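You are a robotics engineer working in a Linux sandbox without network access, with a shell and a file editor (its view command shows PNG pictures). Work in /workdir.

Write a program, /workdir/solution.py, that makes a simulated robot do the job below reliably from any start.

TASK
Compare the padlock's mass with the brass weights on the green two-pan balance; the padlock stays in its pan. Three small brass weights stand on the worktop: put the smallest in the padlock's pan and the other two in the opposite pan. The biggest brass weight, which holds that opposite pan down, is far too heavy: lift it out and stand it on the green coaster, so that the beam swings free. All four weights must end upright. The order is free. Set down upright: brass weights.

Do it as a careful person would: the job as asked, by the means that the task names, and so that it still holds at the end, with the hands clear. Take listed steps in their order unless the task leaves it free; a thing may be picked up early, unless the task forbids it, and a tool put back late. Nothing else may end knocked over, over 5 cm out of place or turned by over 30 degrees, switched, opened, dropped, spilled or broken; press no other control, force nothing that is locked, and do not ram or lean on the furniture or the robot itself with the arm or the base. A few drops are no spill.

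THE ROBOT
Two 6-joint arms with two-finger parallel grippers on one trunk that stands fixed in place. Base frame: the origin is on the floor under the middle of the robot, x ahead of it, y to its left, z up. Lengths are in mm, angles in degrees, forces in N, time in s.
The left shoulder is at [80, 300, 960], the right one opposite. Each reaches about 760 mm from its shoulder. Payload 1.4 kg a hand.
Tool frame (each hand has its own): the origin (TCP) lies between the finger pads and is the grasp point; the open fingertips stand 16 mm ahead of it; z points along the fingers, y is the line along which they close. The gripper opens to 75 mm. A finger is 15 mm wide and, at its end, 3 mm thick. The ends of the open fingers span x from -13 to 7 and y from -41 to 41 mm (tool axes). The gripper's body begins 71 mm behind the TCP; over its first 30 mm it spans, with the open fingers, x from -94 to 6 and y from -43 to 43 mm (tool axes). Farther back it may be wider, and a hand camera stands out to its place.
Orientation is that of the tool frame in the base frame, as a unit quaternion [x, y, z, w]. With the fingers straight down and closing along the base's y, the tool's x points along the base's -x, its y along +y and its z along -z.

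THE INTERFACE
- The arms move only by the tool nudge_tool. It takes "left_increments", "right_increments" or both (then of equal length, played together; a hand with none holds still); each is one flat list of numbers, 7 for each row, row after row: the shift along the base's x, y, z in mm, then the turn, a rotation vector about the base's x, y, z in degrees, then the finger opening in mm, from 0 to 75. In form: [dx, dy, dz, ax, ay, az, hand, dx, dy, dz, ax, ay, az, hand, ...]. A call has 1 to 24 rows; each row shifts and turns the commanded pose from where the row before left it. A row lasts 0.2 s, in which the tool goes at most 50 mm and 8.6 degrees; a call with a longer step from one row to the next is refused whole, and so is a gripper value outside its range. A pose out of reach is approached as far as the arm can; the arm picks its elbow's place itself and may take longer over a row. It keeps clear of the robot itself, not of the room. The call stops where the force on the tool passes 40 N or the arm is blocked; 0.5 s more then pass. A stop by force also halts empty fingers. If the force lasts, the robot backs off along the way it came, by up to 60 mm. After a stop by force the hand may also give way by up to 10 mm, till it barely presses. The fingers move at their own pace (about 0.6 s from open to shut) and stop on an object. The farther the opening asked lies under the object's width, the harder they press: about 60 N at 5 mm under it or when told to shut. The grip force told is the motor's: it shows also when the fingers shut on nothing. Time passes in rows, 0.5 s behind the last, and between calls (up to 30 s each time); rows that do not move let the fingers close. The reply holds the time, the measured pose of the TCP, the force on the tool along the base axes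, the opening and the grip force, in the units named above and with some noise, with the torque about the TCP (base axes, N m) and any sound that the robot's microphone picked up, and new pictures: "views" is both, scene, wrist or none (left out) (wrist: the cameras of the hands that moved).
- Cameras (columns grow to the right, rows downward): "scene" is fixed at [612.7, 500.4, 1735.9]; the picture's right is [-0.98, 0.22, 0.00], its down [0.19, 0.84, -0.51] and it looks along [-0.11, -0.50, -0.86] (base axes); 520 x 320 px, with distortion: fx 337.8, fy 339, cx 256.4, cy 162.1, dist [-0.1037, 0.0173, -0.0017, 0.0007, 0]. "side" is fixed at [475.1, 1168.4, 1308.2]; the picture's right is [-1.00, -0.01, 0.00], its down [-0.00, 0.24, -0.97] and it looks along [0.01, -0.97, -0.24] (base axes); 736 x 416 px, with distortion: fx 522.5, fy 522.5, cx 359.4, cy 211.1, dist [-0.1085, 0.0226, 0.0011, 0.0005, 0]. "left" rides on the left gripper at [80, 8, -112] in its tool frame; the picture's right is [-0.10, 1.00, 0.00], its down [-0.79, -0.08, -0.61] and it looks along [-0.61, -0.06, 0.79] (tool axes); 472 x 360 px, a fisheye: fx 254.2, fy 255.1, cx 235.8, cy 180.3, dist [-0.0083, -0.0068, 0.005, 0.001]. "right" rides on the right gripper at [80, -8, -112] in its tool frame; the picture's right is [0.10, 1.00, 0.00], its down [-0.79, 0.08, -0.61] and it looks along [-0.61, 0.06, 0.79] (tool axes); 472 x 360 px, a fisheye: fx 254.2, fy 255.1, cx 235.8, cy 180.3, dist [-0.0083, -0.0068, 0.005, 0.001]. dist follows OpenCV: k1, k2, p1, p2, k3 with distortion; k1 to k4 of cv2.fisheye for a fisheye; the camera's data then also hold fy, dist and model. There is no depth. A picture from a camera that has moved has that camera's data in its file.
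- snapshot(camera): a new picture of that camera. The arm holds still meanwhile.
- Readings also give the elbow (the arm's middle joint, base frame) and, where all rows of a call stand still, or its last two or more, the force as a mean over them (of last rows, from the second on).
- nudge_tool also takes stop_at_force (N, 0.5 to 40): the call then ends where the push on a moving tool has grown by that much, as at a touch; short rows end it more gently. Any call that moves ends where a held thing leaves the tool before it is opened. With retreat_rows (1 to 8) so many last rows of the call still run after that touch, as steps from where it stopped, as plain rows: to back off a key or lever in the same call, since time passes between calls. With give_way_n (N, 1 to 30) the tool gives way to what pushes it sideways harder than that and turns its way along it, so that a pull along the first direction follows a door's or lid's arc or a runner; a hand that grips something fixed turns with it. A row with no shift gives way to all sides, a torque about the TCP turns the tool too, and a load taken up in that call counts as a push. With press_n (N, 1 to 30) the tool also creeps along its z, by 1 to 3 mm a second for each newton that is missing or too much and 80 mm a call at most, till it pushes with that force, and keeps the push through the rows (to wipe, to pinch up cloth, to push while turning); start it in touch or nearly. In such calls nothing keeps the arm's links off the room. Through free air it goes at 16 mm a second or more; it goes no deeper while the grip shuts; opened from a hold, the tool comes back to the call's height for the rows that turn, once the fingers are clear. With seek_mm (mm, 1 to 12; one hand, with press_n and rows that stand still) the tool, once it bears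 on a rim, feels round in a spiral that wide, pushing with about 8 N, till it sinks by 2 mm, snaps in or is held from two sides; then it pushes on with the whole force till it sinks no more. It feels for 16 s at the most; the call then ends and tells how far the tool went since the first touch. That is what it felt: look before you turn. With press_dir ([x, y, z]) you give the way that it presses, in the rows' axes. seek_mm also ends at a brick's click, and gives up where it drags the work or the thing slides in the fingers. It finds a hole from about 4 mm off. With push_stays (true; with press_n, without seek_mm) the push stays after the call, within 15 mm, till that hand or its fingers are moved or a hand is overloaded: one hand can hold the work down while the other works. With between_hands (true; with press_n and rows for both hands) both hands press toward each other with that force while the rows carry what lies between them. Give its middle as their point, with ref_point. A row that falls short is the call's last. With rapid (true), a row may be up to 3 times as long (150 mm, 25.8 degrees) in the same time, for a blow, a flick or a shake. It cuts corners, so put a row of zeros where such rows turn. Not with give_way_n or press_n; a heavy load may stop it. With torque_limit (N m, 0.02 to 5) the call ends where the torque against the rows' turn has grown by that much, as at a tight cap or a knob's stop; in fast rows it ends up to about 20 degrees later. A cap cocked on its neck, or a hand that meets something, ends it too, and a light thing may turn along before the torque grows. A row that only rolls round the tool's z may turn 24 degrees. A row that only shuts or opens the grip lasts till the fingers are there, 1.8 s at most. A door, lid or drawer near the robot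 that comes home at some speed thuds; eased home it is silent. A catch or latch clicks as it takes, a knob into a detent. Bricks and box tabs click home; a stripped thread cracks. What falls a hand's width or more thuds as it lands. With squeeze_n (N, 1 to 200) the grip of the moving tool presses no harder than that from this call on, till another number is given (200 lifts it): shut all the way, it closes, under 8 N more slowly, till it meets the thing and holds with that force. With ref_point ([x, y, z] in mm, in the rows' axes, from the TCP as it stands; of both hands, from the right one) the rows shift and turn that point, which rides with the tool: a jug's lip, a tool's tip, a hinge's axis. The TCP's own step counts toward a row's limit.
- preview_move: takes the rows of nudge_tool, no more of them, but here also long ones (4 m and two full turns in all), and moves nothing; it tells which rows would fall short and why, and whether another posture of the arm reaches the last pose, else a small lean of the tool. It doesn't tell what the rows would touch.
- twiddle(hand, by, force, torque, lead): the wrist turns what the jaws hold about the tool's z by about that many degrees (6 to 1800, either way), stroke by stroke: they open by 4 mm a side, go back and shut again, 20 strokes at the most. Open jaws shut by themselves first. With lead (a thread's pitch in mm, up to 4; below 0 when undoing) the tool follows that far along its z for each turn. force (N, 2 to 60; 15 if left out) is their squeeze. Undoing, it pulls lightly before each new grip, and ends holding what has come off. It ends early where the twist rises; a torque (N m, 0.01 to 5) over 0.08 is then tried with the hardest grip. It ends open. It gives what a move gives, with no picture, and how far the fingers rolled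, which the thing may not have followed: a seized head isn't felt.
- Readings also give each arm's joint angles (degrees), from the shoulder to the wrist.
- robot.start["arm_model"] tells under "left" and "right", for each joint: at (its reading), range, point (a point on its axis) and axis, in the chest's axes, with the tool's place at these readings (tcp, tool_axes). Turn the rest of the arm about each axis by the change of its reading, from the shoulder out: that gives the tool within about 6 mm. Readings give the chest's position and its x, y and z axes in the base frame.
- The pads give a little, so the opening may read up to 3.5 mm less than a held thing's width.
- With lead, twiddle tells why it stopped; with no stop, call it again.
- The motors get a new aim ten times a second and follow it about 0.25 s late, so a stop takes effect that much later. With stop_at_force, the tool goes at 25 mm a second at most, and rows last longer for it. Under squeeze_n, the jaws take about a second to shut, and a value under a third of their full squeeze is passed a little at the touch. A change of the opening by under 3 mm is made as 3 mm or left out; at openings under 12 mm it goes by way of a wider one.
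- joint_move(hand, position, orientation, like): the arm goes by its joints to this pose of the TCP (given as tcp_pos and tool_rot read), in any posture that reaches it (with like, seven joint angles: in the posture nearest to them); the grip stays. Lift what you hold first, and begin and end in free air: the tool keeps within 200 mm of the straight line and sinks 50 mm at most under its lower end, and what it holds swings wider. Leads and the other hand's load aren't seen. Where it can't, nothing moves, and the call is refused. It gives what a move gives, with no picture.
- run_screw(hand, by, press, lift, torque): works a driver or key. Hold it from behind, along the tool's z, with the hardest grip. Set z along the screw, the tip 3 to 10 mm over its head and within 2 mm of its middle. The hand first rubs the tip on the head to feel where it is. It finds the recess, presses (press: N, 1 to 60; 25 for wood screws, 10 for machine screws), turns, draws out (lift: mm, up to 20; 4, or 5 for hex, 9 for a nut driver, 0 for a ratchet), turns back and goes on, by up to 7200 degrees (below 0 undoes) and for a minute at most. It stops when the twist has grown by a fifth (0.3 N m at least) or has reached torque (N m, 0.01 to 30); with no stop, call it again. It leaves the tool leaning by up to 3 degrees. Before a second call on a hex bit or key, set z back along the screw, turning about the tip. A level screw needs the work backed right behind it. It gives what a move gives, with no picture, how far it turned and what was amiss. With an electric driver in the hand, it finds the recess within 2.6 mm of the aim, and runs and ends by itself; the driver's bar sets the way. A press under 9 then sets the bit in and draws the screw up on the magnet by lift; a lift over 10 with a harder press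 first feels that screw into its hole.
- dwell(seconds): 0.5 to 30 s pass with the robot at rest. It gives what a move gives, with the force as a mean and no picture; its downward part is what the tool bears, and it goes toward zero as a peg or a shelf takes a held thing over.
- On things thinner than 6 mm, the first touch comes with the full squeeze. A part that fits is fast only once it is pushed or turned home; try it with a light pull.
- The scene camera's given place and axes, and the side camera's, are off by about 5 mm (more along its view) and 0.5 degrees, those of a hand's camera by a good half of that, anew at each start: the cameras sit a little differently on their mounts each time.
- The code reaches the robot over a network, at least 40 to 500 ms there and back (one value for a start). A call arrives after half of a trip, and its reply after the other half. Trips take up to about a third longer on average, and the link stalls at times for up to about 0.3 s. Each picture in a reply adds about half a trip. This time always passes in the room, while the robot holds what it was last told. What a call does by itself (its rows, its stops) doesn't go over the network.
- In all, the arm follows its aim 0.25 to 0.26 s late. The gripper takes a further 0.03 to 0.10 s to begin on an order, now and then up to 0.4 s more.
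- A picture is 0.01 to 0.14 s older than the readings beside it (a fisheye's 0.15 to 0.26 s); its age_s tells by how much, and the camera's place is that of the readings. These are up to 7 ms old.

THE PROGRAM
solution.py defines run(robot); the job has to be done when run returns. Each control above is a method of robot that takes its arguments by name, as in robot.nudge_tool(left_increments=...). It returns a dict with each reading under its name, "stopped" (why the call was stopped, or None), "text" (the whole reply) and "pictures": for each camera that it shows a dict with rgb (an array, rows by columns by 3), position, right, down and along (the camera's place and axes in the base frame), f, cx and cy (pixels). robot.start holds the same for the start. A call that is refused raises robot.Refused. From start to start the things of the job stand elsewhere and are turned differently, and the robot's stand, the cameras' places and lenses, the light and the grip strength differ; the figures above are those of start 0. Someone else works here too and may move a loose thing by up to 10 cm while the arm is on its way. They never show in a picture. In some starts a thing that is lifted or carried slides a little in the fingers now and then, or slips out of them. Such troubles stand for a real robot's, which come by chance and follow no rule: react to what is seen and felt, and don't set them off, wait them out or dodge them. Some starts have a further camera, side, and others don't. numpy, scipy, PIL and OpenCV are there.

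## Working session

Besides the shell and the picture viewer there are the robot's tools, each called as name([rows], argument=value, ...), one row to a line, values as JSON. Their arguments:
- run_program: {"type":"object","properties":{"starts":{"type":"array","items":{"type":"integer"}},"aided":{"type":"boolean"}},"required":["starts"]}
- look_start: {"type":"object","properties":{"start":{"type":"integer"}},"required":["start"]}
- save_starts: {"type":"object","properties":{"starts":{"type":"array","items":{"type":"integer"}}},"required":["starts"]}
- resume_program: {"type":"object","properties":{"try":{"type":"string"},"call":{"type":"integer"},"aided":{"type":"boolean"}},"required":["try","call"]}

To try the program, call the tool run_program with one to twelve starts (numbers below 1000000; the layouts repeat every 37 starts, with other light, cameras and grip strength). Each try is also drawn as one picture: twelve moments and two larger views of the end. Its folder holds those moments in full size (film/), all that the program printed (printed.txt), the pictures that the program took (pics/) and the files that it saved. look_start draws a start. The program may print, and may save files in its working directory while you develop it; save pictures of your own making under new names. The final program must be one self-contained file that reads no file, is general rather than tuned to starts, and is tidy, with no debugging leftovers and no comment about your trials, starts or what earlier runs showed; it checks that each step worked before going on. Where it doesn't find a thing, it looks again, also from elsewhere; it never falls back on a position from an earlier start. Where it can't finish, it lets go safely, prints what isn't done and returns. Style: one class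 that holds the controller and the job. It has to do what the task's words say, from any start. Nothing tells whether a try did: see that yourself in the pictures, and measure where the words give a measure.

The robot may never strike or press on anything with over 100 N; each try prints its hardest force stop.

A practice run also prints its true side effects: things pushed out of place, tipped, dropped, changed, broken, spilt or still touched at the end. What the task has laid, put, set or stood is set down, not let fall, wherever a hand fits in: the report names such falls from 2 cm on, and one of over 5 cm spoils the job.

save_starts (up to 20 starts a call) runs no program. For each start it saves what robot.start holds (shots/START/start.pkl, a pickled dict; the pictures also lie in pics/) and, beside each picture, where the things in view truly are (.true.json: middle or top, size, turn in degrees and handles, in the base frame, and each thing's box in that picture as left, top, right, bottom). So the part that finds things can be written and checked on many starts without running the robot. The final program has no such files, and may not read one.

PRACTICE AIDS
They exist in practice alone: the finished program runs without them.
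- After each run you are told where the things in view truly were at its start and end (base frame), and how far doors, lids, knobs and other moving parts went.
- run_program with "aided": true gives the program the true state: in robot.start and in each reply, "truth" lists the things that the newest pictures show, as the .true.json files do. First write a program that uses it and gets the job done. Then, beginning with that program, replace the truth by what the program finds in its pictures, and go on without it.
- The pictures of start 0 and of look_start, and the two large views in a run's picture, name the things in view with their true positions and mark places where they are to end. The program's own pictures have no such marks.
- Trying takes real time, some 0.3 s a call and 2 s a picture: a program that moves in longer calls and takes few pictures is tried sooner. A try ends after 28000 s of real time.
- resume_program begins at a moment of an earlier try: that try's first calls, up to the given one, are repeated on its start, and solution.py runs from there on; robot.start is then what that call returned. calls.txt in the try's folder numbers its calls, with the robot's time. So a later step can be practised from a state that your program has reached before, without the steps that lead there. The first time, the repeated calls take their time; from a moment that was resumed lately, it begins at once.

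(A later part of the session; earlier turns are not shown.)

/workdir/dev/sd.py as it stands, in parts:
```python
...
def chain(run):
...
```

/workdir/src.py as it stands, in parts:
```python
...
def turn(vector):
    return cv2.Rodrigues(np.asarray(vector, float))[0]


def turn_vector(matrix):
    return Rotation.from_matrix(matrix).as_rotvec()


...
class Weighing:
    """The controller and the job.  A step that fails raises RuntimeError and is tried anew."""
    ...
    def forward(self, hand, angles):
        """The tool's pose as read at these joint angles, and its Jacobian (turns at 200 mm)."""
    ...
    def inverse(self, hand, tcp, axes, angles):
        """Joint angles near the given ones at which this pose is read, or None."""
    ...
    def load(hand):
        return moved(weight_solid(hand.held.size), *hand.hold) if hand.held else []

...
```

resume_program(try="009_start42", call=33)

```text
start 42: the program ran to its end; ended at 115 s after 18 calls; force stops 0; side effects: weight is still touched; picture: runs/010_start42/film.png
truly, at the start (base frame, mm): 20 g brass weight middle [515.0, 117.0, 909.0], turned 50.0 degrees; left balance pan top [680.0, 99.0, 1012.0], turned -90.0 degrees; 100 g brass weight middle [686.0, -238.0, 915.0], turned -118.0 degrees; right balance pan top [680.0, -99.0, 980.0], turned -90.0 degrees; 50 g brass weight middle [576.0, -91.0, 912.0], turned -73.0 degrees; 500 g brass weight middle [700.0, -99.0, 1006.0], turned 0.0 degrees; green coaster middle [548.0, 252.0, 902.0], turned -138.0 degrees; dishwasher start button middle [508.0, -212.0, 783.0], slid to -0.0 (shut 0.0, open 2.0); dishwasher power button middle [508.0, 126.0, 783.0], slid to -0.0 (shut 0.0, open 2.0); dishwasher program dial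 middle [499.0, 67.0, 789.0], turned to 0.0 degrees (shut 0.0, open 240.0); black patterned coffee saucer middle [713.0, 310.0, 908.0], turned 0.0 degrees; black patterned coffee cup middle [720.0, 313.0, 931.0], turned 19.0 degrees; right balance pan middle [680.0, -99.0, 982.0], turned to -9.0 degrees (shut -12.0, open 12.0); left balance pan middle [680.0, 99.0, 1013.0], turned to -9.0 degrees (shut -12.0, open 12.0); padlock middle [695.0, 96.0, 1019.0], turned 0.0 degrees; two-pan balance middle [680.0, 0.0, 967.0], turned -90.0 degrees
truly, at the end (base frame, mm): 20 g brass weight middle [515.0, 117.0, 909.0], turned 50.0 degrees; left balance pan top [680.0, 99.0, 980.0], turned -90.0 degrees; 100 g brass weight middle [686.0, -238.0, 915.0], turned -118.0 degrees; right balance pan top [680.0, -99.0, 1012.0], turned -90.0 degrees; 50 g brass weight middle [576.0, -91.0, 912.0], turned -73.0 degrees; 500 g brass weight middle [507.0, -155.0, 1081.0], turned 1.0 degrees; green coaster middle [548.0, 252.0, 902.0], turned -138.0 degrees; right balance pan middle [680.0, -99.0, 1013.0], turned to 9.0 degrees (shut -12.0, open 12.0); balance beam middle [680.0, 0.0, 965.0], turned to -9.0 degrees (shut -9.0, open 9.0); two-pan balance middle [680.0, 0.0, 967.0], turned -90.0 degrees; dishwasher start button middle [508.0, -212.0, 783.0], slid to -0.0 (shut 0.0, open 2.0); padlock middle [695.0, 97.0, 988.0], turned 0.0 degrees; left balance pan middle [680.0, 99.0, 982.0], turned to 9.0 degrees (shut -12.0, open 12.0); black patterned coffee cup middle [720.0, 313.0, 931.0], turned 19.0 degrees; black patterned coffee saucer middle [713.0, 310.0, 908.0], turned 0.0 degrees; dishwasher program dial middle [499.0, 67.0, 789.0], turned to 0.0 degrees (shut 0.0, open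 240.0)
truly, parts that move: dishwasher start button slides from 0 (shut) to 2 (open) mm: -0 at the start, -0 to -0 on the way, -0 at the end; dishwasher power button slides from 0 (shut) to 2 (open) mm: -0 at the start, -0 to -0 on the way, -0 at the end; dishwasher program dial turns from 0 (shut) to 240 (open) degrees: 0 at the start, 0 to 0 on the way, 0 at the end; right balance pan turns from -12 (shut) to 12 (open) degrees: -9 at the start, -9 to -9 on the way, -9 at the end; left balance pan turns from -12 (shut) to 12 (open) degrees: -9 at the start, -9 to -9 on the way, -9 at the end; balance beam turns from -9 (shut) to 9 (open) degrees: 9 at the start, -9 to 9 on the way, -9 at the end; coffee machine button slides from 0 (shut) to 3 (open) mm: -0 at the start, -0 to -0 on the way, -0 at the end; right balance pan turns from -12 (shut) to 12 (open) degrees: 9 at the start, 9 to 9 on the way, 9 at the end
zeros 3 [ 503.3 -155.4 1088.2] [0.  0.1 0. ] 66.7 
zeros 5 [ 503.2 -155.4 1088.1] [-0.1  0.  -0.1] 68.3 
zeros 8 [ 503.1 -155.3 1088.1] [-0.1  0.1  0. ] 70.6 
zeros 16 [ 502.9 -155.2 1088. ] [-0.2  0.1 -0.1] 74.5 
y+0.5 12 [ 500.6 -150.9 1089.8] [-2.3  4.3  1.8] 77.5 
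y-0.5 12 [ 501.6 -153.6 1090.2] [ 1.  -2.7  0.4] 80.7 
y+1 12 [ 500.6 -144.2 1093.9] [-1.   9.4  3.7] 83.8 
y-1 12 [ 502.3 -152.2 1090.9] [ 1.7 -8.  -3. ] 86.8 
y+2 12 [ 500.3 -134.  1092.4] [-2.  18.2  1.5] 89.9 
y-2 12 [ 503.5 -152.3 1090.9] [  3.2 -18.3  -1.5] 92.9 
y+3 12 [ 501.  -121.4 1094.4] [-2.5 30.9  3.5] 96.0 
y-3 12 [ 502.9 -152.3 1091.7] [  1.9 -30.9  -2.7] 99.0 
z-1 10 [ 501.5 -153.5 1081.5] [ -1.4  -1.2 -10.2] 101.7 
z+1 10 [ 501.9 -153.4 1085.5] [0.4 0.1 4. ] 104.3 
z-2 10 [ 500.4 -153.7 1073.5] [ -1.5  -0.3 -12. ] 107.0 
z+2 10 [ 501.8 -153.3 1086.2] [ 1.4  0.4 12.7] 109.6 
z-4 10 [ 498.4 -155.8 1056.7] [ -3.4  -2.5 -29.5] 112.2 
z+4 10 [ 501.7 -153.9 1085.3] [ 3.3  1.9 28.6] 114.9
```

```bash
cd /workdir; cat > solution.py <<'EOF'
import numpy as np
def run(robot):
    np.set_printoptions(precision=1,suppress=True)
    last=[np.array(robot.start['right_tcp_pos'])];cmd=[last[0]+[.5,-1.1,68.1]]
    def go(tag,rows,**k):
        r=robot.nudge_tool(right_increments=[float(v) for s in rows for v in (*s,0,0,0,0)],**k)
        cmd[0]=cmd[0]+np.sum(rows,0)
        p=np.array(r['right_tcp_pos']);print(tag,len(rows),p,p-last[0],'err',round(np.linalg.norm(cmd[0]-p),1),round(r['t'],1),(r['stopped'] or '')[:30]);last[0]=p
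        return r['stopped']
    Z=[0,0,0]
    go('up',[[-4,0,12]]*5)
    for tag,rows in [('z',[Z]*3),('z',[Z]*4),('y4',[[0,4,0]]*12),('y-2',[[0,-2,0]]*12),('y1',[[0,1,0]]*12),('z',[Z]*5),('z',[Z]*6),('z',[Z]*8),('z',[Z]*16),('up1',[[0,0,1]]*12),('up4',[[0,0,4]]*12)]:
        if go(tag,rows): break
    r=robot.dwell(seconds=3);print(r['right_tcp_pos'])
EOF
```

```text
(no output)
```

resume_program(try="009_start42", call=32)

```text
start 42: the program ran to its end; ended at 90 s after 13 calls; force stops 0; side effects: weight is still touched; picture: runs/011_start42/film.png
truly, at the start (base frame, mm): 20 g brass weight middle [515.0, 117.0, 909.0], turned 50.0 degrees; left balance pan top [680.0, 99.0, 1012.0], turned -90.0 degrees; 100 g brass weight middle [686.0, -238.0, 915.0], turned -118.0 degrees; right balance pan top [680.0, -99.0, 980.0], turned -90.0 degrees; 50 g brass weight middle [576.0, -91.0, 912.0], turned -73.0 degrees; 500 g brass weight middle [700.0, -99.0, 1006.0], turned 0.0 degrees; green coaster middle [548.0, 252.0, 902.0], turned -138.0 degrees; dishwasher start button middle [508.0, -212.0, 783.0], slid to -0.0 (shut 0.0, open 2.0); dishwasher power button middle [508.0, 126.0, 783.0], slid to -0.0 (shut 0.0, open 2.0); dishwasher program dial middle [499.0, 67.0, 789.0], turned to 0.0 degrees (shut 0.0, open 240.0); black patterned coffee saucer middle [713.0, 310.0, 908.0], turned 0.0 degrees; black patterned coffee cup middle [720.0, 313.0, 931.0], turned 19.0 degrees; right balance pan middle [680.0, -99.0, 982.0], turned to -9.0 degrees (shut -12.0, open 12.0); left balance pan middle [680.0, 99.0, 1013.0], turned to -9.0 degrees (shut -12.0, open 12.0); padlock middle [695.0, 96.0, 1019.0], turned 0.0 degrees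; two-pan balance middle [680.0, 0.0, 967.0], turned -90.0 degrees
truly, at the end (base frame, mm): 20 g brass weight middle [515.0, 117.0, 909.0], turned 50.0 degrees; left balance pan top [680.0, 99.0, 980.0], turned -90.0 degrees; 100 g brass weight middle [686.0, -238.0, 915.0], turned -118.0 degrees; right balance pan top [680.0, -99.0, 1012.0], turned -90.0 degrees; 50 g brass weight middle [576.0, -91.0, 912.0], turned -73.0 degrees; 500 g brass weight middle [654.0, -102.0, 1163.0], turned 1.0 degrees; green coaster middle [548.0, 252.0, 902.0], turned -138.0 degrees; right balance pan middle [680.0, -99.0, 1013.0], turned to 9.0 degrees (shut -12.0, open 12.0); balance beam middle [680.0, 0.0, 965.0], turned to -9.0 degrees (shut -9.0, open 9.0); padlock middle [695.0, 97.0, 988.0], turned 0.0 degrees; two-pan balance middle [680.0, 0.0, 967.0], turned -90.0 degrees; left balance pan middle [680.0, 99.0, 982.0], turned to 9.0 degrees (shut -12.0, open 12.0); black patterned coffee cup middle [720.0, 313.0, 931.0], turned 19.0 degrees; black patterned coffee saucer middle [713.0, 310.0, 908.0], turned 0.0 degrees; dishwasher power button middle [508.0, 126.0, 783.0], slid to -0.0 (shut 0.0, open 2.0); dishwasher program dial middle [499.0, 67.0, 789.0], turned to 0.0 degrees (shut 0.0, open 240.0)
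truly, parts that move: dishwasher start button slides from 0 (shut) to 2 (open) mm: -0 at the start, -0 to -0 on the way, -0 at the end; dishwasher power button slides from 0 (shut) to 2 (open) mm: -0 at the start, -0 to -0 on the way, -0 at the end; dishwasher program dial turns from 0 (shut) to 240 (open) degrees: 0 at the start, 0 to 0 on the way, 0 at the end; right balance pan turns from -12 (shut) to 12 (open) degrees: -9 at the start, -9 to -9 on the way, -9 at the end; left balance pan turns from -12 (shut) to 12 (open) degrees: -9 at the start, -9 to -9 on the way, -9 at the end; balance beam turns from -9 (shut) to 9 (open) degrees: 9 at the start, -9 to 9 on the way, -9 at the end; coffee machine button slides from 0 (shut) to 3 (open) mm: -0 at the start, -0 to -0 on the way, -0 at the end; right balance pan turns from -12 (shut) to 12 (open) degrees: 9 at the start, 9 to 9 on the way, 9 at the end
up 5 [ 653.6  -95.6 1165.6] [-18.4  -0.4  80.8] err 47.3 62.6 
z 3 [ 653.   -95.6 1166.3] [-0.6  0.   0.7] err 46.6 63.8 
z 4 [ 653.   -95.5 1166.5] [0.  0.1 0.2] err 46.4 65.3 
y4 12 [ 650.9  -88.6 1167.2] [-2.1  6.9  0.7] err 61.0 66.6 
y-2 12 [ 652.7 -107.4 1149. ] [  1.8 -18.8 -18.2] err 72.9 69.6 
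y1 12 [ 650.7 -101.7 1166.3] [-2.   5.7 17.3] err 62.4 72.7 
z 5 [ 650.7 -101.6 1166.5] [0.  0.1 0.2] err 62.1 74.4 
z 6 [ 650.7 -101.5 1166.6] [0.  0.1 0.1] err 62.0 76.2 
z 8 [ 650.7 -101.3 1166.6] [0.  0.2 0. ] err 61.9 78.5 
z 16 [ 650.7 -101.2 1166.5] [ 0.   0.1 -0.1] err 61.9 82.4 
up1 12 [ 650.6 -100.6 1174.4] [-0.1  0.6  7.9] err 64.6 85.2 
up4 12 [ 650.5 -100.5 1172.2] [-0.1  0.1 -2.2] err 108.4 86.3 
[650.4, -100.5, 1170.5]
```

```bash
cd /workdir; cat > solution.py <<'EOF'
import numpy as np
def run(robot):
    np.set_printoptions(precision=1,suppress=True)
    last=[np.array(robot.start['right_tcp_pos'])];cmd=[last[0]+[4.3,9.1,57]];t=[robot.start['t']]
    def go(tag,rows,**k):
        r=robot.nudge_tool(right_increments=[float(v) for s in rows for v in (*s,0,0,0,0)],**k)
        cmd[0]=cmd[0]+np.sum(rows,0)
        p=np.array(r['right_tcp_pos']);print(tag,len(rows),p-last[0],'err',round(np.linalg.norm(cmd[0]-p),1),round(r['t']-t[0],1),(r['stopped'] or '')[:30],[l for l in r['text'].split('\n') if not l.startswith(('left','right_','chest','t:','right joints'))]);last[0]=p;t[0]=r['t']
        return r['stopped']
    Z=[0,0,0]
    for tag,rows in [('z',[Z]*3),('z',[Z]*12),('up',[[0,0,15]]*2),('z',[Z]*1),('z',[Z]*2),('z',[Z]*3),('z',[Z]*4),('z',[Z]*6),('z',[Z]*12),('up1',[[0,0,1]]*12),('up4',[[0,0,4]]*5+[Z]*2),('x',[[4,0,0]]*5+[Z]*2),('z',[Z]*12)]:
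        if go(tag,rows): break
EOF
```

```text
(no output)
```

resume_program(try="009_start42", call=35)

```text
start 42: the program ran to its end; ended at 96 s after 13 calls; force stops 0; side effects: weight is still touched; picture: runs/012_start42/film.png
truly, at the start (base frame, mm): 20 g brass weight middle [515.0, 117.0, 909.0], turned 50.0 degrees; left balance pan top [680.0, 99.0, 1012.0], turned -90.0 degrees; 100 g brass weight middle [686.0, -238.0, 915.0], turned -118.0 degrees; right balance pan top [680.0, -99.0, 980.0], turned -90.0 degrees; 50 g brass weight middle [576.0, -91.0, 912.0], turned -73.0 degrees; 500 g brass weight middle [700.0, -99.0, 1006.0], turned 0.0 degrees; green coaster middle [548.0, 252.0, 902.0], turned -138.0 degrees; dishwasher start button middle [508.0, -212.0, 783.0], slid to -0.0 (shut 0.0, open 2.0); dishwasher power button middle [508.0, 126.0, 783.0], slid to -0.0 (shut 0.0, open 2.0); dishwasher program dial middle [499.0, 67.0, 789.0], turned to 0.0 degrees (shut 0.0, open 240.0); black patterned coffee saucer middle [713.0, 310.0, 908.0], turned 0.0 degrees; black patterned coffee cup middle [720.0, 313.0, 931.0], turned 19.0 degrees; right balance pan middle [680.0, -99.0, 982.0], turned to -9.0 degrees (shut -12.0, open 12.0); left balance pan middle [680.0, 99.0, 1013.0], turned to -9.0 degrees (shut -12.0, open 12.0); padlock middle [695.0, 96.0, 1019.0], turned 0.0 degrees; two-pan balance middle [680.0, 0.0, 967.0], turned -90.0 degrees
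truly, at the end (base frame, mm): 20 g brass weight middle [515.0, 117.0, 909.0], turned 50.0 degrees; left balance pan top [680.0, 99.0, 980.0], turned -90.0 degrees; 100 g brass weight middle [686.0, -238.0, 915.0], turned -118.0 degrees; right balance pan top [680.0, -99.0, 1012.0], turned -90.0 degrees; 50 g brass weight middle [576.0, -91.0, 912.0], turned -73.0 degrees; 500 g brass weight middle [516.0, 233.0, 1066.0], turned 45.0 degrees; green coaster middle [548.0, 252.0, 902.0], turned -138.0 degrees; left balance pan middle [680.0, 99.0, 982.0], turned to 9.0 degrees (shut -12.0, open 12.0); padlock middle [695.0, 97.0, 988.0], turned 0.0 degrees; black patterned coffee cup middle [720.0, 313.0, 931.0], turned 19.0 degrees; black patterned coffee saucer middle [713.0, 310.0, 908.0], turned 0.0 degrees; dishwasher power button middle [508.0, 126.0, 783.0], slid to -0.0 (shut 0.0, open 2.0); balance beam middle [680.0, 0.0, 965.0], turned to -9.0 degrees (shut -9.0, open 9.0); dishwasher program dial middle [499.0, 67.0, 789.0], turned to 0.0 degrees (shut 0.0, open 240.0); two-pan balance middle [680.0, 0.0, 967.0], turned -90.0 degrees; coffee machine button middle [830.0, 230.0, 934.0], slid to -0.0 (shut 0.0, open 3.0)
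truly, parts that move: dishwasher start button slides from 0 (shut) to 2 (open) mm: -0 at the start, -0 to -0 on the way, -0 at the end; dishwasher power button slides from 0 (shut) to 2 (open) mm: -0 at the start, -0 to -0 on the way, -0 at the end; dishwasher program dial turns from 0 (shut) to 240 (open) degrees: 0 at the start, 0 to 0 on the way, 0 at the end; right balance pan turns from -12 (shut) to 12 (open) degrees: -9 at the start, -9 to -9 on the way, -9 at the end; left balance pan turns from -12 (shut) to 12 (open) degrees: -9 at the start, -9 to -9 on the way, -9 at the end; right balance pan turns from -12 (shut) to 12 (open) degrees: 9 at the start, 9 to 9 on the way, 9 at the end; balance beam turns from -9 (shut) to 9 (open) degrees: -9 at the start, -9 to -9 on the way, -9 at the end; left balance pan turns from -12 (shut) to 12 (open) degrees: 9 at the start, 9 to 9 on the way, 9 at the end
z 3 [-0.1  0.2  0.1] err 57.8 1.3  []
z 12 [-0.1  0.2  0.1] err 57.6 3.1  []
up 2 [ 1.3  1.2 32.3] err 55.1 1.0  []
z 1 [0.  0.  0.2] err 54.9 0.9  []
z 2 [-0.1  0.1  0. ] err 54.9 1.1  []
z 3 [0.  0.1 0. ] err 54.9 1.3  []
z 4 [-0.1  0.  -0.1] err 55.0 1.6  []
z 6 [0.  0.1 0. ] err 55.0 1.9  []
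z 12 [-0.1  0.2 -0.1] err 55.1 3.1  []
up1 12 [ 0.5  0.9 10.2] err 56.7 3.0  []
up4 7 [ 1.4  2.5 20.2] err 56.2 2.1  []
x 7 [2.5 0.7 0.5] err 58.9 1.0  ['right hand out of reach, approached as far as the arm can: row 2 (row 2: the arm is stretched; short by 3.0 mm and 0.0 degrees)']
z 12 [ 0.1  0.  -0.1] err 58.9 3.1  []
```

```bash
cd /workdir; cat > solution.py <<'EOF'
import numpy as np
def run(robot):
    np.set_printoptions(precision=1,suppress=True)
    last=[np.array(robot.start['right_tcp_pos'])];cmd=[last[0].copy()];t=[robot.start['t']]
    def go(tag,rows,quiet=False,**k):
        r=robot.nudge_tool(right_increments=[float(v) for s in rows for v in (*s,0,0,0,0)],**k)
        cmd[0]=cmd[0]+np.sum(rows,0)
        p=np.array(r['right_tcp_pos'])
        if not quiet or r['stopped']: print(tag,len(rows),p,'err',round(np.linalg.norm(cmd[0]-p),1),round(r['t']-t[0],1),(r['stopped'] or '')[:17],'f',r['right_force'][2],[l[:90] for l in r['text'].split('\n') if 'reach' in l])
        last[0]=p;t[0]=r['t']
        if r['stopped']: cmd[0]=p.copy()
        return r['stopped']
    Z=[0,0,0]
    go('over',[(np.array([520,-330,950])-last[0])/8]*8)
    go('down',[[0,0,-6]]*10)
    for k in range(30):
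        if go('step',[[0,0,-4],Z,Z],k<6): break
    go('ramp4',[[0,0,-4]]*24)
    go('ramp8',[[0,0,-8]]*16)
    go('fast',[[0,0,-35]]*2)
    for n in (1,2,3,4,6,12):
        if go('z',[Z]*n): break
    go('slide',[[0,0,-35]]*2+[[0,6,0]]*16+[[0,0,35]]*2)
    go('up',[[0,0,20]]*4)
EOF
```

```text
(no output)
```

resume_program(try="009_start41", call=2)

```text
start 41: the program ran to its end; ended at 60 s after 35 calls; force stops 3, the hardest at 54 N; side effects: none; picture: runs/013_start41/film.png
truly, at the start (base frame, mm): 20 g brass weight middle [574.0, 41.0, 909.0], turned 130.0 degrees; left balance pan top [680.0, 99.0, 1012.0], turned -90.0 degrees; 100 g brass weight middle [650.0, -225.0, 915.0], turned 110.0 degrees; right balance pan top [680.0, -99.0, 980.0], turned -90.0 degrees; 50 g brass weight middle [529.0, -162.0, 912.0], turned -167.0 degrees; 500 g brass weight middle [700.0, -99.0, 1006.0], turned 0.0 degrees; green coaster middle [533.0, 260.0, 902.0], turned -1.0 degrees; dishwasher start button middle [508.0, -212.0, 783.0], slid to -0.0 (shut 0.0, open 2.0); dishwasher power button middle [508.0, 126.0, 783.0], slid to -0.0 (shut 0.0, open 2.0); dishwasher program dial middle [499.0, 67.0, 789.0], turned to 0.0 degrees (shut 0.0, open 240.0); black patterned coffee saucer middle [713.0, 310.0, 908.0], turned 0.0 degrees; black patterned coffee cup middle [720.0, 313.0, 931.0], turned 19.0 degrees; right balance pan middle [680.0, -99.0, 982.0], turned to -9.0 degrees (shut -12.0, open 12.0); left balance pan middle [680.0, 99.0, 1013.0], turned to -9.0 degrees (shut -12.0, open 12.0); padlock middle [695.0, 96.0, 1019.0], turned 0.0 degrees; two-pan balance middle [680.0, 0.0, 967.0], turned -90.0 degrees
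truly, at the end (base frame, mm): 20 g brass weight middle [574.0, 41.0, 909.0], turned 130.0 degrees; left balance pan top [680.0, 99.0, 1012.0], turned -90.0 degrees; 100 g brass weight middle [650.0, -225.0, 915.0], turned 110.0 degrees; right balance pan top [680.0, -99.0, 980.0], turned -90.0 degrees; 50 g brass weight middle [529.0, -162.0, 912.0], turned -167.0 degrees; 500 g brass weight middle [700.0, -99.0, 1006.0], turned 0.0 degrees; green coaster middle [533.0, 260.0, 902.0], turned -1.0 degrees; dishwasher start button middle [508.0, -212.0, 783.0], slid to -0.0 (shut 0.0, open 2.0); dishwasher power button middle [508.0, 126.0, 783.0], slid to -0.0 (shut 0.0, open 2.0); right balance pan middle [680.0, -99.0, 982.0], turned to -9.0 degrees (shut -12.0, open 12.0); dishwasher program dial middle [499.0, 67.0, 789.0], turned to 0.0 degrees (shut 0.0, open 240.0); black patterned coffee cup middle [720.0, 313.0, 931.0], turned 19.0 degrees; black patterned coffee saucer middle [713.0, 310.0, 908.0], turned 0.0 degrees; left balance pan middle [680.0, 99.0, 1013.0], turned to -9.0 degrees (shut -12.0, open 12.0); padlock middle [695.0, 96.0, 1019.0], turned 0.0 degrees; balance beam middle [680.0, 0.0, 965.0], turned to 9.0 degrees (shut -9.0, open 9.0)
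truly, parts that move: dishwasher start button slides from 0 (shut) to 2 (open) mm: -0 at the start, -0 to -0 on the way, -0 at the end; dishwasher power button slides from 0 (shut) to 2 (open) mm: -0 at the start, -0 to -0 on the way, -0 at the end; dishwasher program dial turns from 0 (shut) to 240 (open) degrees: 0 at the start, 0 to 0 on the way, 0 at the end; right balance pan turns from -12 (shut) to 12 (open) degrees: -9 at the start, -9 to -9 on the way, -9 at the end; left balance pan turns from -12 (shut) to 12 (open) degrees: -9 at the start, -9 to -9 on the way, -9 at the end; balance beam turns from -9 (shut) to 9 (open) degrees: 9 at the start, 9 to 9 on the way, 9 at the end
over 8 [ 518.9 -330.1  954.6] err 4.7 2.3  f -3.7 []
down 10 [ 518.6 -329.9  912.8] err 22.8 2.7  f 8.5 []
step 3 [ 518.2 -329.8  911.8] err 49.8 1.3  f 17.9 []
step 3 [ 518.2 -329.6  911.7] err 53.7 1.3  f 17.7 []
step 3 [ 518.1 -329.8  911.5] err 57.5 1.3  f 19.3 []
step 3 [ 518.1 -330.5  911.2] err 61.2 1.4  f 21.2 []
step 3 [ 518.1 -330.5  911.1] err 65.1 1.3  f 20.4 []
step 3 [ 518.1 -330.2  910.9] err 68.9 1.3  f 23.1 []
step 3 [ 518.  -330.3  910.7] err 72.7 1.3  f 24.4 []
step 3 [ 518.  -330.1  910.7] err 76.7 1.3  f 26.6 []
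step 3 [ 517.8 -330.3  909. ] err 79.0 1.3  f 26.4 []
step 3 [ 517.6 -330.5  906.5] err 80.5 1.3  f 27.0 []
step 3 [ 517.5 -330.1  906. ] err 84.0 1.3  f 29.0 []
step 3 [ 517.3 -330.   905.8] err 87.8 1.3  f 30.7 []
step 3 [ 516.9 -330.4  905.3] err 91.4 1.3  f 31.7 []
step 3 [ 516.9 -330.1  905.1] err 95.2 1.3  f 33.1 []
step 3 [ 515.8 -330.3  903.6] err 97.7 1.3  f 33.8 []
step 3 [ 510.6 -328.9  912.6] err 111.0 1.3 stopped in row 3  f 5.2 []
ramp4 24 [ 501.6 -330.   911.8] err 95.6 5.5 stopped in row 24 f 6.6 []
ramp8 16 [ 491.2 -328.1  911.5] err 128.1 3.0 stopped in row 12 f 3.8 []
fast 2 [ 490.7 -328.7  904.8] err 63.3 1.1  f 32.9 []
z 1 [ 490.5 -328.9  904.7] err 63.2 0.9  f 32.3 []
z 2 [ 490.5 -328.9  904.7] err 63.2 1.1  f 32.4 []
z 3 [ 490.5 -328.9  904.7] err 63.2 1.3  f 31.0 []
z 4 [ 490.5 -328.9  904.7] err 63.2 1.5  f 33.2 []
z 6 [ 490.5 -328.9  904.7] err 63.2 1.9  f 32.3 []
z 12 [ 490.5 -328.9  904.7] err 63.2 3.1  f 32.1 []
slide 20 [ 483.6 -328.4  909.1] err 117.9 1.0 stopped in row 2  f 1.8 []
up 4 [ 488.7 -328.7  976.6] err 13.5 1.5  f -2.5 []
```

```bash
cd /workdir; python - <<'EOF'
import pickle,numpy as np
for run,ns in (('009_start42',range(28,45)),('009_start46',range(33,40))):
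    am,cp,S=pickle.load(open(f'runs/{run}/sends.pkl','rb'))
    for a,b in zip(S,S[1:]):
        if b[0] in ns: print(b[0],len(b[2]),'dur',round(b[3]['t']-a[3]['t']-.2*len(b[2]),1),b[3]['right_joint angles'],[l[:230] for l in b[3]['text'].split('\n') if not l.startswith(('left','right_','chest','t:','right joints'))])
print(am['right']['range'],am['right']['at'])
print(np.round(am['right']['point'],1),am['right']['tcp'])
EOF
```

```text
28 22 dur 0.6 [24.3, 46.5, 0.0, 52.4, 11.9, 118.8, 5.9] []
29 5 dur 0.7 [24.4, 47.2, 0.0, 51.6, 11.0, 119.0, 6.1] []
30 8 dur 0.7 [25.3, 43.8, 0.0, 50.6, 15.1, 119.9, 6.0] []
31 4 dur 0.7 [25.5, 43.2, 0.0, 49.5, 17.3, 120.0, 6.4] []
32 1 dur 0.6 [25.5, 43.1, 0.0, 49.5, 17.3, 120.0, 6.4] []
33 16 dur 1.4 [28.6, -0.3, 0.0, 108.4, 2.3, 122.6, 7.3] []
34 24 dur 0.7 [52.4, 50.3, 0.0, 54.5, 1.6, 102.7, 3.7] []
35 1 dur 0.7 [52.5, 50.4, 0.0, 54.5, 1.6, 102.7, 3.7] []
36 7 dur 1.1 [51.9, 59.2, 0.0, 45.8, 1.6, 101.3, 1.9] []
37 1 dur 0.7 [51.9, 59.2, 0.0, 45.8, 1.7, 101.3, 1.9] []
38 7 dur 0.7 [51.2, 68.4, 0.0, 34.2, 3.6, 101.0, 1.9] []
39 6 dur 1.4 [51.3, 69.1, 0.0, 34.6, 4.0, 100.8, 1.9] ['stops so far: 1', 'stopped in row 6 (right hand): the arm was blocked; the commanded pose is now the measured one']
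40 12 dur 0.7 [51.9, 55.4, 0.0, 50.9, 9.3, 101.1, 2.1] ['stops so far: 1']
41 9 dur 1.2 [52.2, 55.8, 0.0, 48.0, 12.1, 101.3, 2.7] ['stops so far: 2', 'stopped in row 9 (right hand): the arm was blocked; the commanded pose is now the measured one']
42 1 dur 0.6 [52.2, 55.8, 0.0, 48.0, 12.1, 101.3, 2.7] ['stops so far: 2']
43 20 dur 1.0 [36.6, 20.8, 0.0, 103.1, -11.3, 102.3, 2.6] ['stops so far: 2']
44 5 dur 0.7 [36.5, 18.4, 0.0, 102.7, -11.9, 102.5, 2.9] ['stops so far: 2']
33 22 dur 0.6 [20.2, 49.3, 0.0, 39.8, 26.9, 102.4, 5.9] []
34 6 dur 1.1 [20.5, 50.2, 0.0, 41.1, 27.1, 102.9, 6.0] ['stops so far: 1', 'stopped in row 6 (right hand): the arm was blocked; the commanded pose is now the measured one']
35 12 dur 0.6 [21.3, 45.8, 0.0, 38.3, 38.9, 103.3, 6.1] ['stops so far: 1']
36 8 dur 0.6 [21.6, 44.6, 0.0, 32.0, 41.3, 104.1, 6.7] ['stops so far: 1']
37 4 dur 0.6 [21.3, 45.3, 0.0, 35.6, 38.3, 103.3, 6.6] ['stops so far: 1']
38 1 dur 0.5 [21.3, 45.3, 0.0, 35.6, 38.3, 103.3, 6.6] ['stops so far: 1']
39 18 dur 1.2 [37.2, 19.4, 0.0, 80.6, 13.2, 88.5, 1.5] ['stops so far: 1']
[[-148.0, 173.0], [-88.0, 118.0], [0.0, 0.0], [2.0, 175.0], [-88.0, 88.0], [2.0, 178.0], [-118.0, 118.0]] [-0.32, 26.79, 0.0, 93.24, 59.68, 89.83, -0.31]
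[[  60.  -300.   -40.9]
 [  80.  -300.1    0. ]
 [  80.  -300.1    0. ]
 [ 199.  -300.8  235.7]
 [ 441.1 -302.1  165. ]
 [ 481.  -302.4   91.2]
 [ 441.7 -302.    55.7]] [398.4, -301.7, -75.5]
```

```bash
cd /workdir; python - <<'EOF'
import pickle,numpy as np
np.set_printoptions(precision=2,suppress=True)
def rows(run,n):
    S=pickle.load(open(f'runs/{run}/sends.pkl','rb'))[2]
    s=[x for x in S if x[0]==n][0][2].copy();s[:,3:]=np.degrees(s[:,3:]);return s.round(3)
print(rows('009_start42',39));print(rows('009_start46',34));print(rows('009_start42',41))
src='''import numpy as np
from scipy.spatial.transform import Rotation as R
def run(robot):
    np.set_printoptions(precision=1,suppress=True)
    last=[np.array(robot.start['right_tcp_pos'])];cmd=[last[0]+%s]
    def go(tag,rows,**k):
        r=robot.nudge_tool(right_increments=[float(v) for s in rows for v in (*s,0)],**k)
        cmd[0]=cmd[0]+np.sum(rows,0)[:3]
        p=np.array(r['right_tcp_pos']);print(tag,len(rows),p-last[0],'err',cmd[0]-p,r['right_joint angles'],r['right_force'],(r['stopped'] or '')[:17]);last[0]=p
        return r['stopped']
    robot.snapshot(camera='scene')
    go('z',[[0]*6]*6)
    for row in %s:
        if go('row',[row]): break
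    go('z',[[0]*6]*6)
    robot.snapshot(camera='scene')
'''
open('solution.py','w').write(src%([10.3,6.1,59.4],rows('009_start42',39).tolist()))
open('dev/x46.py','w').write(src%([9.7,0.1,47.9],rows('009_start46',34).tolist()))
EOF
```

```text
[[ 0.03  0.18 -4.93 -0.11  0.04 -0.09]
 [-0.    0.35 -3.17  0.01 -0.11 -0.21]
 [-0.27  0.69 -3.18  0.02 -0.09 -0.06]
 [-0.18  0.38 -1.32  0.01 -0.03  0.01]
 [ 0.    0.    0.    0.    0.    0.  ]
 [ 0.    0.    0.    0.    0.    0.  ]]
[[ 0.69  0.88  0.93  0.14 -0.62 -0.25]
 [ 0.48  2.48  8.84  0.6  -1.6  -0.07]
 [ 1.57  0.96  5.93  0.54 -1.34 -0.14]
 [ 0.91  0.49  1.16  0.18 -0.45 -0.06]
 [ 0.    0.    0.    0.    0.    0.  ]
 [ 0.    0.    0.    0.    0.    0.  ]]
[[ 1.2   1.68  6.55  0.93 -0.72 -0.01]
 [ 1.08  1.79 11.6   1.26 -0.98 -0.03]
 [ 0.73  1.51 11.15  1.27 -0.98 -0.04]
 [ 0.8   1.66 12.36  1.4  -1.09 -0.04]
 [ 0.7   1.47 11.11  1.26 -0.98 -0.04]
 [ 0.47  1.    7.68  0.87 -0.68 -0.02]
 [ 0.16  0.35  2.74  0.31 -0.24 -0.01]
 [ 0.    0.    0.    0.    0.    0.  ]
 [ 0.    0.    0.    0.    0.    0.  ]]
```

resume_program(try="009_start42", call=38)

```text
start 42: the program ran to its end; ended at 86 s after 8 calls; force stops 0; side effects: weight is still touched; picture: runs/014_start42/film.png
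truly, at the start (base frame, mm): 20 g brass weight middle [515.0, 117.0, 909.0], turned 50.0 degrees; left balance pan top [680.0, 99.0, 1012.0], turned -90.0 degrees; 100 g brass weight middle [686.0, -238.0, 915.0], turned -118.0 degrees; right balance pan top [680.0, -99.0, 980.0], turned -90.0 degrees; 50 g brass weight middle [576.0, -91.0, 912.0], turned -73.0 degrees; 500 g brass weight middle [700.0, -99.0, 1006.0], turned 0.0 degrees; green coaster middle [548.0, 252.0, 902.0], turned -138.0 degrees; dishwasher start button middle [508.0, -212.0, 783.0], slid to -0.0 (shut 0.0, open 2.0); dishwasher power button middle [508.0, 126.0, 783.0], slid to -0.0 (shut 0.0, open 2.0); dishwasher program dial middle [499.0, 67.0, 789.0], turned to 0.0 degrees (shut 0.0, open 240.0); black patterned coffee saucer middle [713.0, 310.0, 908.0], turned 0.0 degrees; black patterned coffee cup middle [720.0, 313.0, 931.0], turned 19.0 degrees; right balance pan middle [680.0, -99.0, 982.0], turned to -9.0 degrees (shut -12.0, open 12.0); left balance pan middle [680.0, 99.0, 1013.0], turned to -9.0 degrees (shut -12.0, open 12.0); padlock middle [695.0, 96.0, 1019.0], turned 0.0 degrees; two-pan balance middle [680.0, 0.0, 967.0], turned -90.0 degrees
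truly, at the end (base frame, mm): 20 g brass weight middle [515.0, 117.0, 909.0], turned 50.0 degrees; left balance pan top [680.0, 99.0, 980.0], turned -90.0 degrees; 100 g brass weight middle [686.0, -238.0, 915.0], turned -118.0 degrees; right balance pan top [680.0, -99.0, 1012.0], turned -90.0 degrees; 50 g brass weight middle [576.0, -91.0, 912.0], turned -73.0 degrees; 500 g brass weight middle [546.0, 253.0, 931.0], turned 47.0 degrees; green coaster middle [548.0, 252.0, 902.0], turned -138.0 degrees; black patterned coffee saucer middle [713.0, 310.0, 908.0], turned 0.0 degrees; black patterned coffee cup middle [720.0, 313.0, 931.0], turned 19.0 degrees; dishwasher power button middle [508.0, 126.0, 783.0], slid to -0.0 (shut 0.0, open 2.0); left balance pan middle [680.0, 99.0, 982.0], turned to 9.0 degrees (shut -12.0, open 12.0); dishwasher program dial middle [499.0, 67.0, 789.0], turned to 0.0 degrees (shut 0.0, open 240.0); padlock middle [695.0, 97.0, 988.0], turned 0.0 degrees; two-pan balance middle [680.0, 0.0, 967.0], turned -90.0 degrees; coffee machine button middle [830.0, 230.0, 934.0], slid to -0.0 (shut 0.0, open 3.0); balance beam middle [680.0, 0.0, 965.0], turned to -9.0 degrees (shut -9.0, open 9.0)
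truly, parts that move: dishwasher start button slides from 0 (shut) to 2 (open) mm: -0 at the start, -0 to -0 on the way, -0 at the end; dishwasher power button slides from 0 (shut) to 2 (open) mm: -0 at the start, -0 to -0 on the way, -0 at the end; dishwasher program dial turns from 0 (shut) to 240 (open) degrees: 0 at the start, 0 to 0 on the way, 0 at the end; right balance pan turns from -12 (shut) to 12 (open) degrees: -9 at the start, -9 to -9 on the way, -9 at the end; left balance pan turns from -12 (shut) to 12 (open) degrees: -9 at the start, -9 to -9 on the way, -9 at the end; right balance pan turns from -12 (shut) to 12 (open) degrees: 9 at the start, 9 to 9 on the way, 9 at the end; balance beam turns from -9 (shut) to 9 (open) degrees: -9 at the start, -9 to -9 on the way, -9 at the end; left balance pan turns from -12 (shut) to 12 (open) degrees: 9 at the start, 9 to 9 on the way, 9 at the end
z 6 [ 0.2 -0.1  0.1] err [10.1  6.2 59.3] [51.2, 68.4, 0.0, 34.2, 3.6, 101.0, 1.9] [-7.6, -9.0, -5.1] 
row 1 [ 0.4  0.5 -2.3] err [ 9.7  5.9 56.7] [51.2, 68.9, 0.0, 33.7, 3.7, 101.0, 1.9] [-5.4, -4.8, -4.1] 
row 1 [-0.3 -0.5 -3.3] err [10.   6.7 56.8] [51.2, 68.9, 0.0, 34.1, 3.4, 101.0, 1.9] [1.8, 2.7, -3.9] 
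row 1 [-0.1  0.1 -3.6] err [ 9.9  7.3 57.2] [51.2, 69.0, 0.0, 34.7, 3.0, 101.0, 1.9] [-7.1, -8.4, -3.9] 
row 1 [-2.4  0.1 -4.5] err [12.1  7.6 60.4] [51.3, 69.2, 0.0, 34.6, 3.7, 100.8, 2.0] [0.6, 0.9, 0.2] stopped in row 1 
z 6 [0.  0.  0.1] err [12.1  7.6 60.3] [51.3, 69.2, 0.0, 34.7, 3.7, 100.8, 1.9] [0.4, 0.4, 0.3]
```

```bash
cd /workdir; cat > dev/t2.py <<'EOF'
import sys;sys.path.insert(0,'dev');from sd import *
import glob
def setup(run):
    st=pickle.load(open(f'/workdir/runs/{run}/log.pkl','rb'))[0]
    j=Weighing.__new__(Weighing);j.robot=Record(start=st);j.reading=st;return j
for run,n in (('009_start42',39),('009_start42',41),('009_start46',34)):
    C=chain(run);j=setup(run);h=Record(name='right')
    a=[o for o in C if o.N==n-1][0];b=[o for o in C if o.N==n][0]
    p,R,_=j.forward(h,a.qa)
    print(run,n,'q before',np.degrees(a.q),'after',np.degrees(b.q))
    for s in b.steps[:-2]:
        p=p+s[:3];R=turn(s[3:])@R;print('   aim',np.degrees(j.inverse(h,p,R,a.qa)))
print('largest errors without a stop')
for run in sorted(glob.glob('runs/009*')):
    run=run[5:];C=chain(run);j=setup(run);bad=set()
    for o in C:
        if o.stopped: bad.add(o.name)
        if o.name in bad or o.qa is None or o.g!=500 or o.who=='glance': continue
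        h=Record(name=o.name);R=j.forward(h,o.qa)[1]@j.forward(h,o.q)[1].T
        print(run[-2:],o.N,o.name[0],len(o.steps),'pos',round(np.linalg.norm(o.d),1),'rot',round(np.degrees(np.linalg.norm(turn_vector(R))),1),np.degrees(o.qa-o.q),'b',round(o.burden,1))
EOF
python dev/t2.py | awk '!/pos/ || $6>46'
```

```text
009_start42 39 q before [ 51.2  68.5  34.    3.7 101.    1.8] after [ 51.3  69.1  34.8   3.8 100.8   2. ]
   aim [ 51.   67.4  31.8  -2.1 101.4   1.5]
   aim [ 51.1  67.4  32.6  -2.9 101.7   1.5]
   aim [ 51.2  67.5  33.2  -3.7 101.9   1.5]
   aim [ 51.2  67.5  33.5  -4.1 101.9   1.4]
009_start42 41 q before [ 51.9  55.4  51.    9.2 101.1   2.1] after [ 52.1  55.9  47.9  12.1 101.2   2.7]
   aim [ 52.2  51.5  50.4   4.3 101.6   2.8]
   aim [ 52.3  51.3  49.5   3.8 101.6   2.8]
   aim [ 52.3  51.   48.9   3.1 101.7   2.8]
   aim [ 52.4  50.8  48.1   2.4 101.8   2.8]
   aim [ 52.4  50.6  47.2   1.8 101.9   2.9]
   aim [ 52.4  50.6  46.5   1.4 101.9   2.9]
   aim [ 52.5  50.6  46.3   1.3 102.    2.9]
009_start46 34 q before [ 20.2  49.2  39.9  26.9 102.3   5.9] after [ 20.4  50.1  41.2  27.  102.8   5.9]
   aim [ 20.2  47.2  39.4  20.6 103.    5.9]
   aim [ 20.4  46.7  39.8  19.  103.3   6. ]
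   aim [ 20.5  46.4  40.2  17.5 103.5   6. ]
   aim [ 20.5  46.4  40.3  16.9 103.6   6.1]
largest errors without a stop
41 23 r 22 pos 65.2 rot 8.9 [ 0.  -2.9 -2.1 -3.9  0.5 -0.1] b 4.9
41 24 r 6 pos 69.5 rot 10.3 [ 0.1 -2.8 -1.7 -5.9  0.5 -0.4] b 4.9
41 25 r 8 pos 77.1 rot 11.4 [ 0.1 -3.7 -1.5 -6.1  0.3  0.1] b 4.9
41 26 r 4 pos 72.5 rot 11.1 [-0.2 -3.8 -0.5 -6.9  0.2 -0. ] b 4.9
41 28 r 16 pos 53.9 rot 10.1 [ 0.1 -2.5 -1.1 -6.4  0.7  0.4] b 4.9
41 29 r 24 pos 61.1 rot 9.6 [ 0.4 -1.9 -1.4 -6.4  0.1 -0.5] b 4.9
41 31 r 7 pos 64.2 rot 10.1 [ 0.1 -1.6 -2.2 -6.3  0.3 -0.3] b 4.9
41 33 r 8 pos 65.1 rot 10.2 [-0.3 -1.2 -3.  -6.   0.2  0.2] b 4.9
41 34 r 7 pos 59.2 rot 9.5 [-0.3 -1.5 -1.7 -6.2  0.1  0.3] b 4.9
42 28 r 22 pos 46.6 rot 7.7 [ 0.1 -1.4 -1.9 -4.4  1.  -0.2] b 4.9
42 29 r 5 pos 55.3 rot 10.1 [ 0.1 -1.6 -1.4 -7.1  1.  -0.1] b 4.9
42 30 r 8 pos 70.0 rot 10.2 [ 0.2 -3.2 -2.4 -4.4  1.1  0.2] b 4.9
42 31 r 4 pos 68.3 rot 10.2 [ 0.1 -3.  -2.4 -4.6  1.1  0.2] b 4.9
42 33 r 16 pos 47.7 rot 9.3 [ 0.5 -2.1 -1.6 -5.3  1.9  0.4] b 4.9
42 34 r 24 pos 57.9 rot 9.1 [ 0.2 -1.5 -2.2 -5.4 -0.1 -0.3] b 4.9
42 36 r 7 pos 60.3 rot 9.4 [-0.3 -1.4 -2.5 -5.6  0.1 -0.2] b 4.9
42 38 r 7 pos 60.6 rot 9.1 [-0.2 -1.1 -3.3 -4.8  0.3 -0.3] b 4.9
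42 86 l 8 pos 51.3 rot 7.9 [ 0.2 -3.3 -1.8 -2.8  0.5 -0.2] b 4.9
43 26 r 22 pos 58.1 rot 8.4 [-0.1 -2.3 -2.1 -4.  -0.   0.1] b 4.9
43 27 r 7 pos 68.0 rot 10.1 [-0.1 -2.5 -2.3 -5.4  0.3 -0.1] b 4.9
43 28 r 8 pos 77.2 rot 11.1 [ 0.3 -3.7 -2.1 -5.2  0.7  0.4] b 4.9
43 29 r 4 pos 76.6 rot 11.4 [ 0.3 -3.7 -1.5 -6.1  0.6  0.1] b 4.9
43 31 r 17 pos 47.2 rot 8.8 [ 0.4 -2.3 -1.1 -5.3  1.2  0.3] b 4.9
43 33 r 24 pos 56.6 rot 8.9 [ 0.3 -1.1 -2.9 -4.9  0.5 -0.2] b 4.9
43 35 r 7 pos 65.2 rot 10.4 [-0.3 -1.2 -3.1 -6.2  0.1 -0.5] b 4.9
43 37 r 7 pos 60.2 rot 9.3 [-0.3 -1.2 -2.8 -5.4 -0.2 -0.3] b 4.9
43 38 r 3 pos 57.3 rot 8.8 [-0.1 -2.3 -0.7 -5.9  0.1 -0.2] b 4.9
43 39 r 3 pos 58.7 rot 8.7 [-0.1 -2.6 -0.5 -5.7  0.3 -0.3] b 4.9
43 40 r 6 pos 64.6 rot 9.1 [-0.1 -3.2 -0.3 -5.6  0.6  0.1] b 4.9
44 27 r 22 pos 54.9 rot 8.1 [-0.  -2.4 -1.4 -4.4  0.5 -0.1] b 4.9
44 28 r 6 pos 69.2 rot 11.0 [ 0.  -2.6 -1.7 -6.7  0.5 -0.2] b 4.9
44 29 r 8 pos 75.0 rot 10.8 [ 0.2 -3.6 -2.1 -5.   0.8  0.4] b 4.9
44 30 r 3 pos 75.3 rot 10.7 [ 0.2 -3.3 -2.8 -4.5  1.   0.5] b 4.9
44 32 r 16 pos 51.8 rot 9.8 [ 0.2 -2.4 -1.2 -6.1  1.1  0.3] b 4.9
44 33 r 24 pos 57.0 rot 9.1 [ 0.2 -1.4 -2.3 -5.5  0.2 -0.1] b 4.9
44 35 r 7 pos 63.4 rot 10.6 [-0.2 -1.7 -1.5 -7.3  0.2 -0.2] b 4.9
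44 37 r 7 pos 61.7 rot 9.8 [-0.2 -1.8 -1.6 -6.5 -0.1 -0.3] b 4.9
44 38 r 7 pos 57.6 rot 9.6 [-0.2 -1.8 -0.7 -7.1 -0.1 -0.3] b 4.9
46 33 r 22 pos 48.9 rot 8.2 [-0.2 -1.7 -1.3 -5.1  0.3 -0. ] b 4.9
46 69 l 8 pos 47.8 rot 7.7 [-0.2 -3.3 -1.2 -3.2  0.1 -0.2] b 4.9
47 23 r 22 pos 46.3 rot 7.5 [-0.1 -1.6 -1.5 -4.4  0.6 -0.2] b 4.9
47 24 r 5 pos 51.2 rot 9.1 [ 0.  -1.6 -1.2 -6.3  0.5  0.1] b 4.9
47 25 r 8 pos 70.8 rot 10.5 [ 0.2 -3.5 -1.7 -5.2  0.7  0.1] b 4.9
47 26 r 4 pos 69.3 rot 10.7 [ 0.3 -3.6 -1.2 -5.9  1.   0.2] b 4.9
47 28 r 15 pos 46.4 rot 9.1 [ 0.3 -2.4 -0.8 -5.7  1.2  0.3] b 4.9
47 29 r 24 pos 57.1 rot 9.0 [ 0.2 -1.5 -2.2 -5.4  0.3 -0.4] b 4.9
47 31 r 7 pos 56.7 rot 8.9 [-0.1 -1.3 -2.6 -4.9  0.2  0.1] b 4.9
47 33 r 8 pos 56.3 rot 8.8 [-0.2 -1.6 -1.9 -5.5  0.3 -0.5] b 4.9
47 34 r 3 pos 55.1 rot 8.8 [-0.2 -1.9 -0.9 -6.   0.3 -0.5] b 4.9
47 35 r 6 pos 63.2 rot 9.0 [-0.  -3.2 -0.1 -5.7  0.7 -0.4] b 4.9
```

```bash
cd /workdir; cat > dev/t3.py <<'EOF'
import sys;sys.path.insert(0,'dev');from sd import *
import glob,matplotlib
EOF
python -c "import matplotlib" 2>&1; cat > dev/t3.py <<'EOF'
import sys;sys.path.insert(0,'dev');from sd import *
import glob
def setup(run):
    st=pickle.load(open(f'/workdir/runs/{run}/log.pkl','rb'))[0]
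    j=Weighing.__new__(Weighing);j.robot=Record(start=st);j.reading=st;return j
C=chain('009_start42');j=setup('009_start42');h=Record(name='right')
a=[o for o in C if o.N==35][0];p,R,_=j.forward(h,a.qa)
for dx in (-4,0,2,4,6,8):
    q=j.inverse(h,p+[dx,0,62],R,a.qa);print(dx,None if q is None else np.degrees(q))
rows=[]
for run in sorted(glob.glob('runs/009*')):
    run=run[5:];C=chain(run);bad=set();prev={}
    am,cp,S=pickle.load(open(f'/workdir/runs/{run}/sends.pkl','rb'))
    for o,s in zip(C,S):
        if 'reach' in s[3]['text']: print(run,o.N,[l for l in s[3]['text'].split('\n') if 'reach' in l])
        if o.stopped or 'reach' in s[3]['text']: bad.add(o.name)
        b=prev.get(o.name);prev[o.name]=o
        if o.name in bad or o.qa is None or b is None or o.who!='glide' or b.qa is None: continue
        if o.g and (b.burden<.01 or o.burden<.01 or len(o.steps)<7): continue
        rows.append((int(run[-2:]),o.name=='left',(o.g or 0)*.00981,o.Jz,np.degrees(o.qa-o.q),np.degrees(o.q-b.q),np.degrees(o.lag)))
for k in range(6):
    X=[];Y=[];I=[]
    for run,left,F,Jz,dq,mv,lag in rows:
        if abs(mv[k])<1 or lag[k]*mv[k]<=0: continue
        tau=F*Jz[k]/1e3;s=np.sign(mv[k]);X.append([1,tau,s,s*abs(tau)]);Y.append(dq[k]);I.append(F)
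    X=np.array(X);Y=np.array(Y);c=np.linalg.lstsq(X,Y,rcond=None)[0];r=Y-X@c;I=np.array(I)
    print(k,len(Y),'const %.2f kp %.1f play %.2f +%.2f*sag'%(c[0],57.3/c[1],c[2],c[3]/c[1]),'rms %.2f / loaded %.2f'%(r[I<2].std(),r[I>2].std()), 'maxtau %.2f'%abs(X[:,1]).max())
EOF
python dev/t3.py
```

```text
Traceback (most recent call last):
  File "<string>", line 1, in <module>
    import matplotlib
ModuleNotFoundError: No module named 'matplotlib'
-4 [ 52.9  54.   28.3  15.  103.    3.5]
0 [ 52.6  56.3  23.9  17.1 102.6   3.4]
2 [ 52.4  57.8  20.9  18.6 102.5   3.4]
4 None
6 None
8 None
0 169 const 0.00 kp inf play 0.21 +nan*sag rms 0.17 / loaded 0.14 maxtau 0.00
1 338 const -0.12 kp 78.4 play 0.63 +0.20*sag rms 0.39 / loaded 0.28 maxtau 3.54
2 284 const 0.10 kp 71.4 play 0.31 +0.17*sag rms 0.74 / loaded 0.52 maxtau 2.31
3 321 const -0.14 kp 10.3 play 0.37 +0.02*sag rms 0.48 / loaded 0.54 maxtau 1.08
4 131 const -0.04 kp 5.9 play 0.30 +-0.01*sag rms 0.22 / loaded 0.21 maxtau 0.14
5 110 const -0.03 kp -0.9 play 0.26 +-0.76*sag rms 0.18 / loaded 0.04 maxtau 0.01/workdir/dev/t3.py:27: RuntimeWarning: divide by zero encountered in scalar divide
  print(k,len(Y),'const %.2f kp %.1f play %.2f +%.2f*sag'%(c[0],57.3/c[1],c[2],c[3]/c[1]),'rms %.2f / loaded %.2f'%(r[I<2].std(),r[I>2].std()), 'maxtau %.2f'%abs(X[:,1]).max())
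/workdir/dev/t3.py:27: RuntimeWarning: invalid value encountered in scalar divide
  print(k,len(Y),'const %.2f kp %.1f play %.2f +%.2f*sag'%(c[0],57.3/c[1],c[2],c[3]/c[1]),'rms %.2f / loaded %.2f'%(r[I<2].std(),r[I>2].std()), 'maxtau %.2f'%abs(X[:,1]).max())
```

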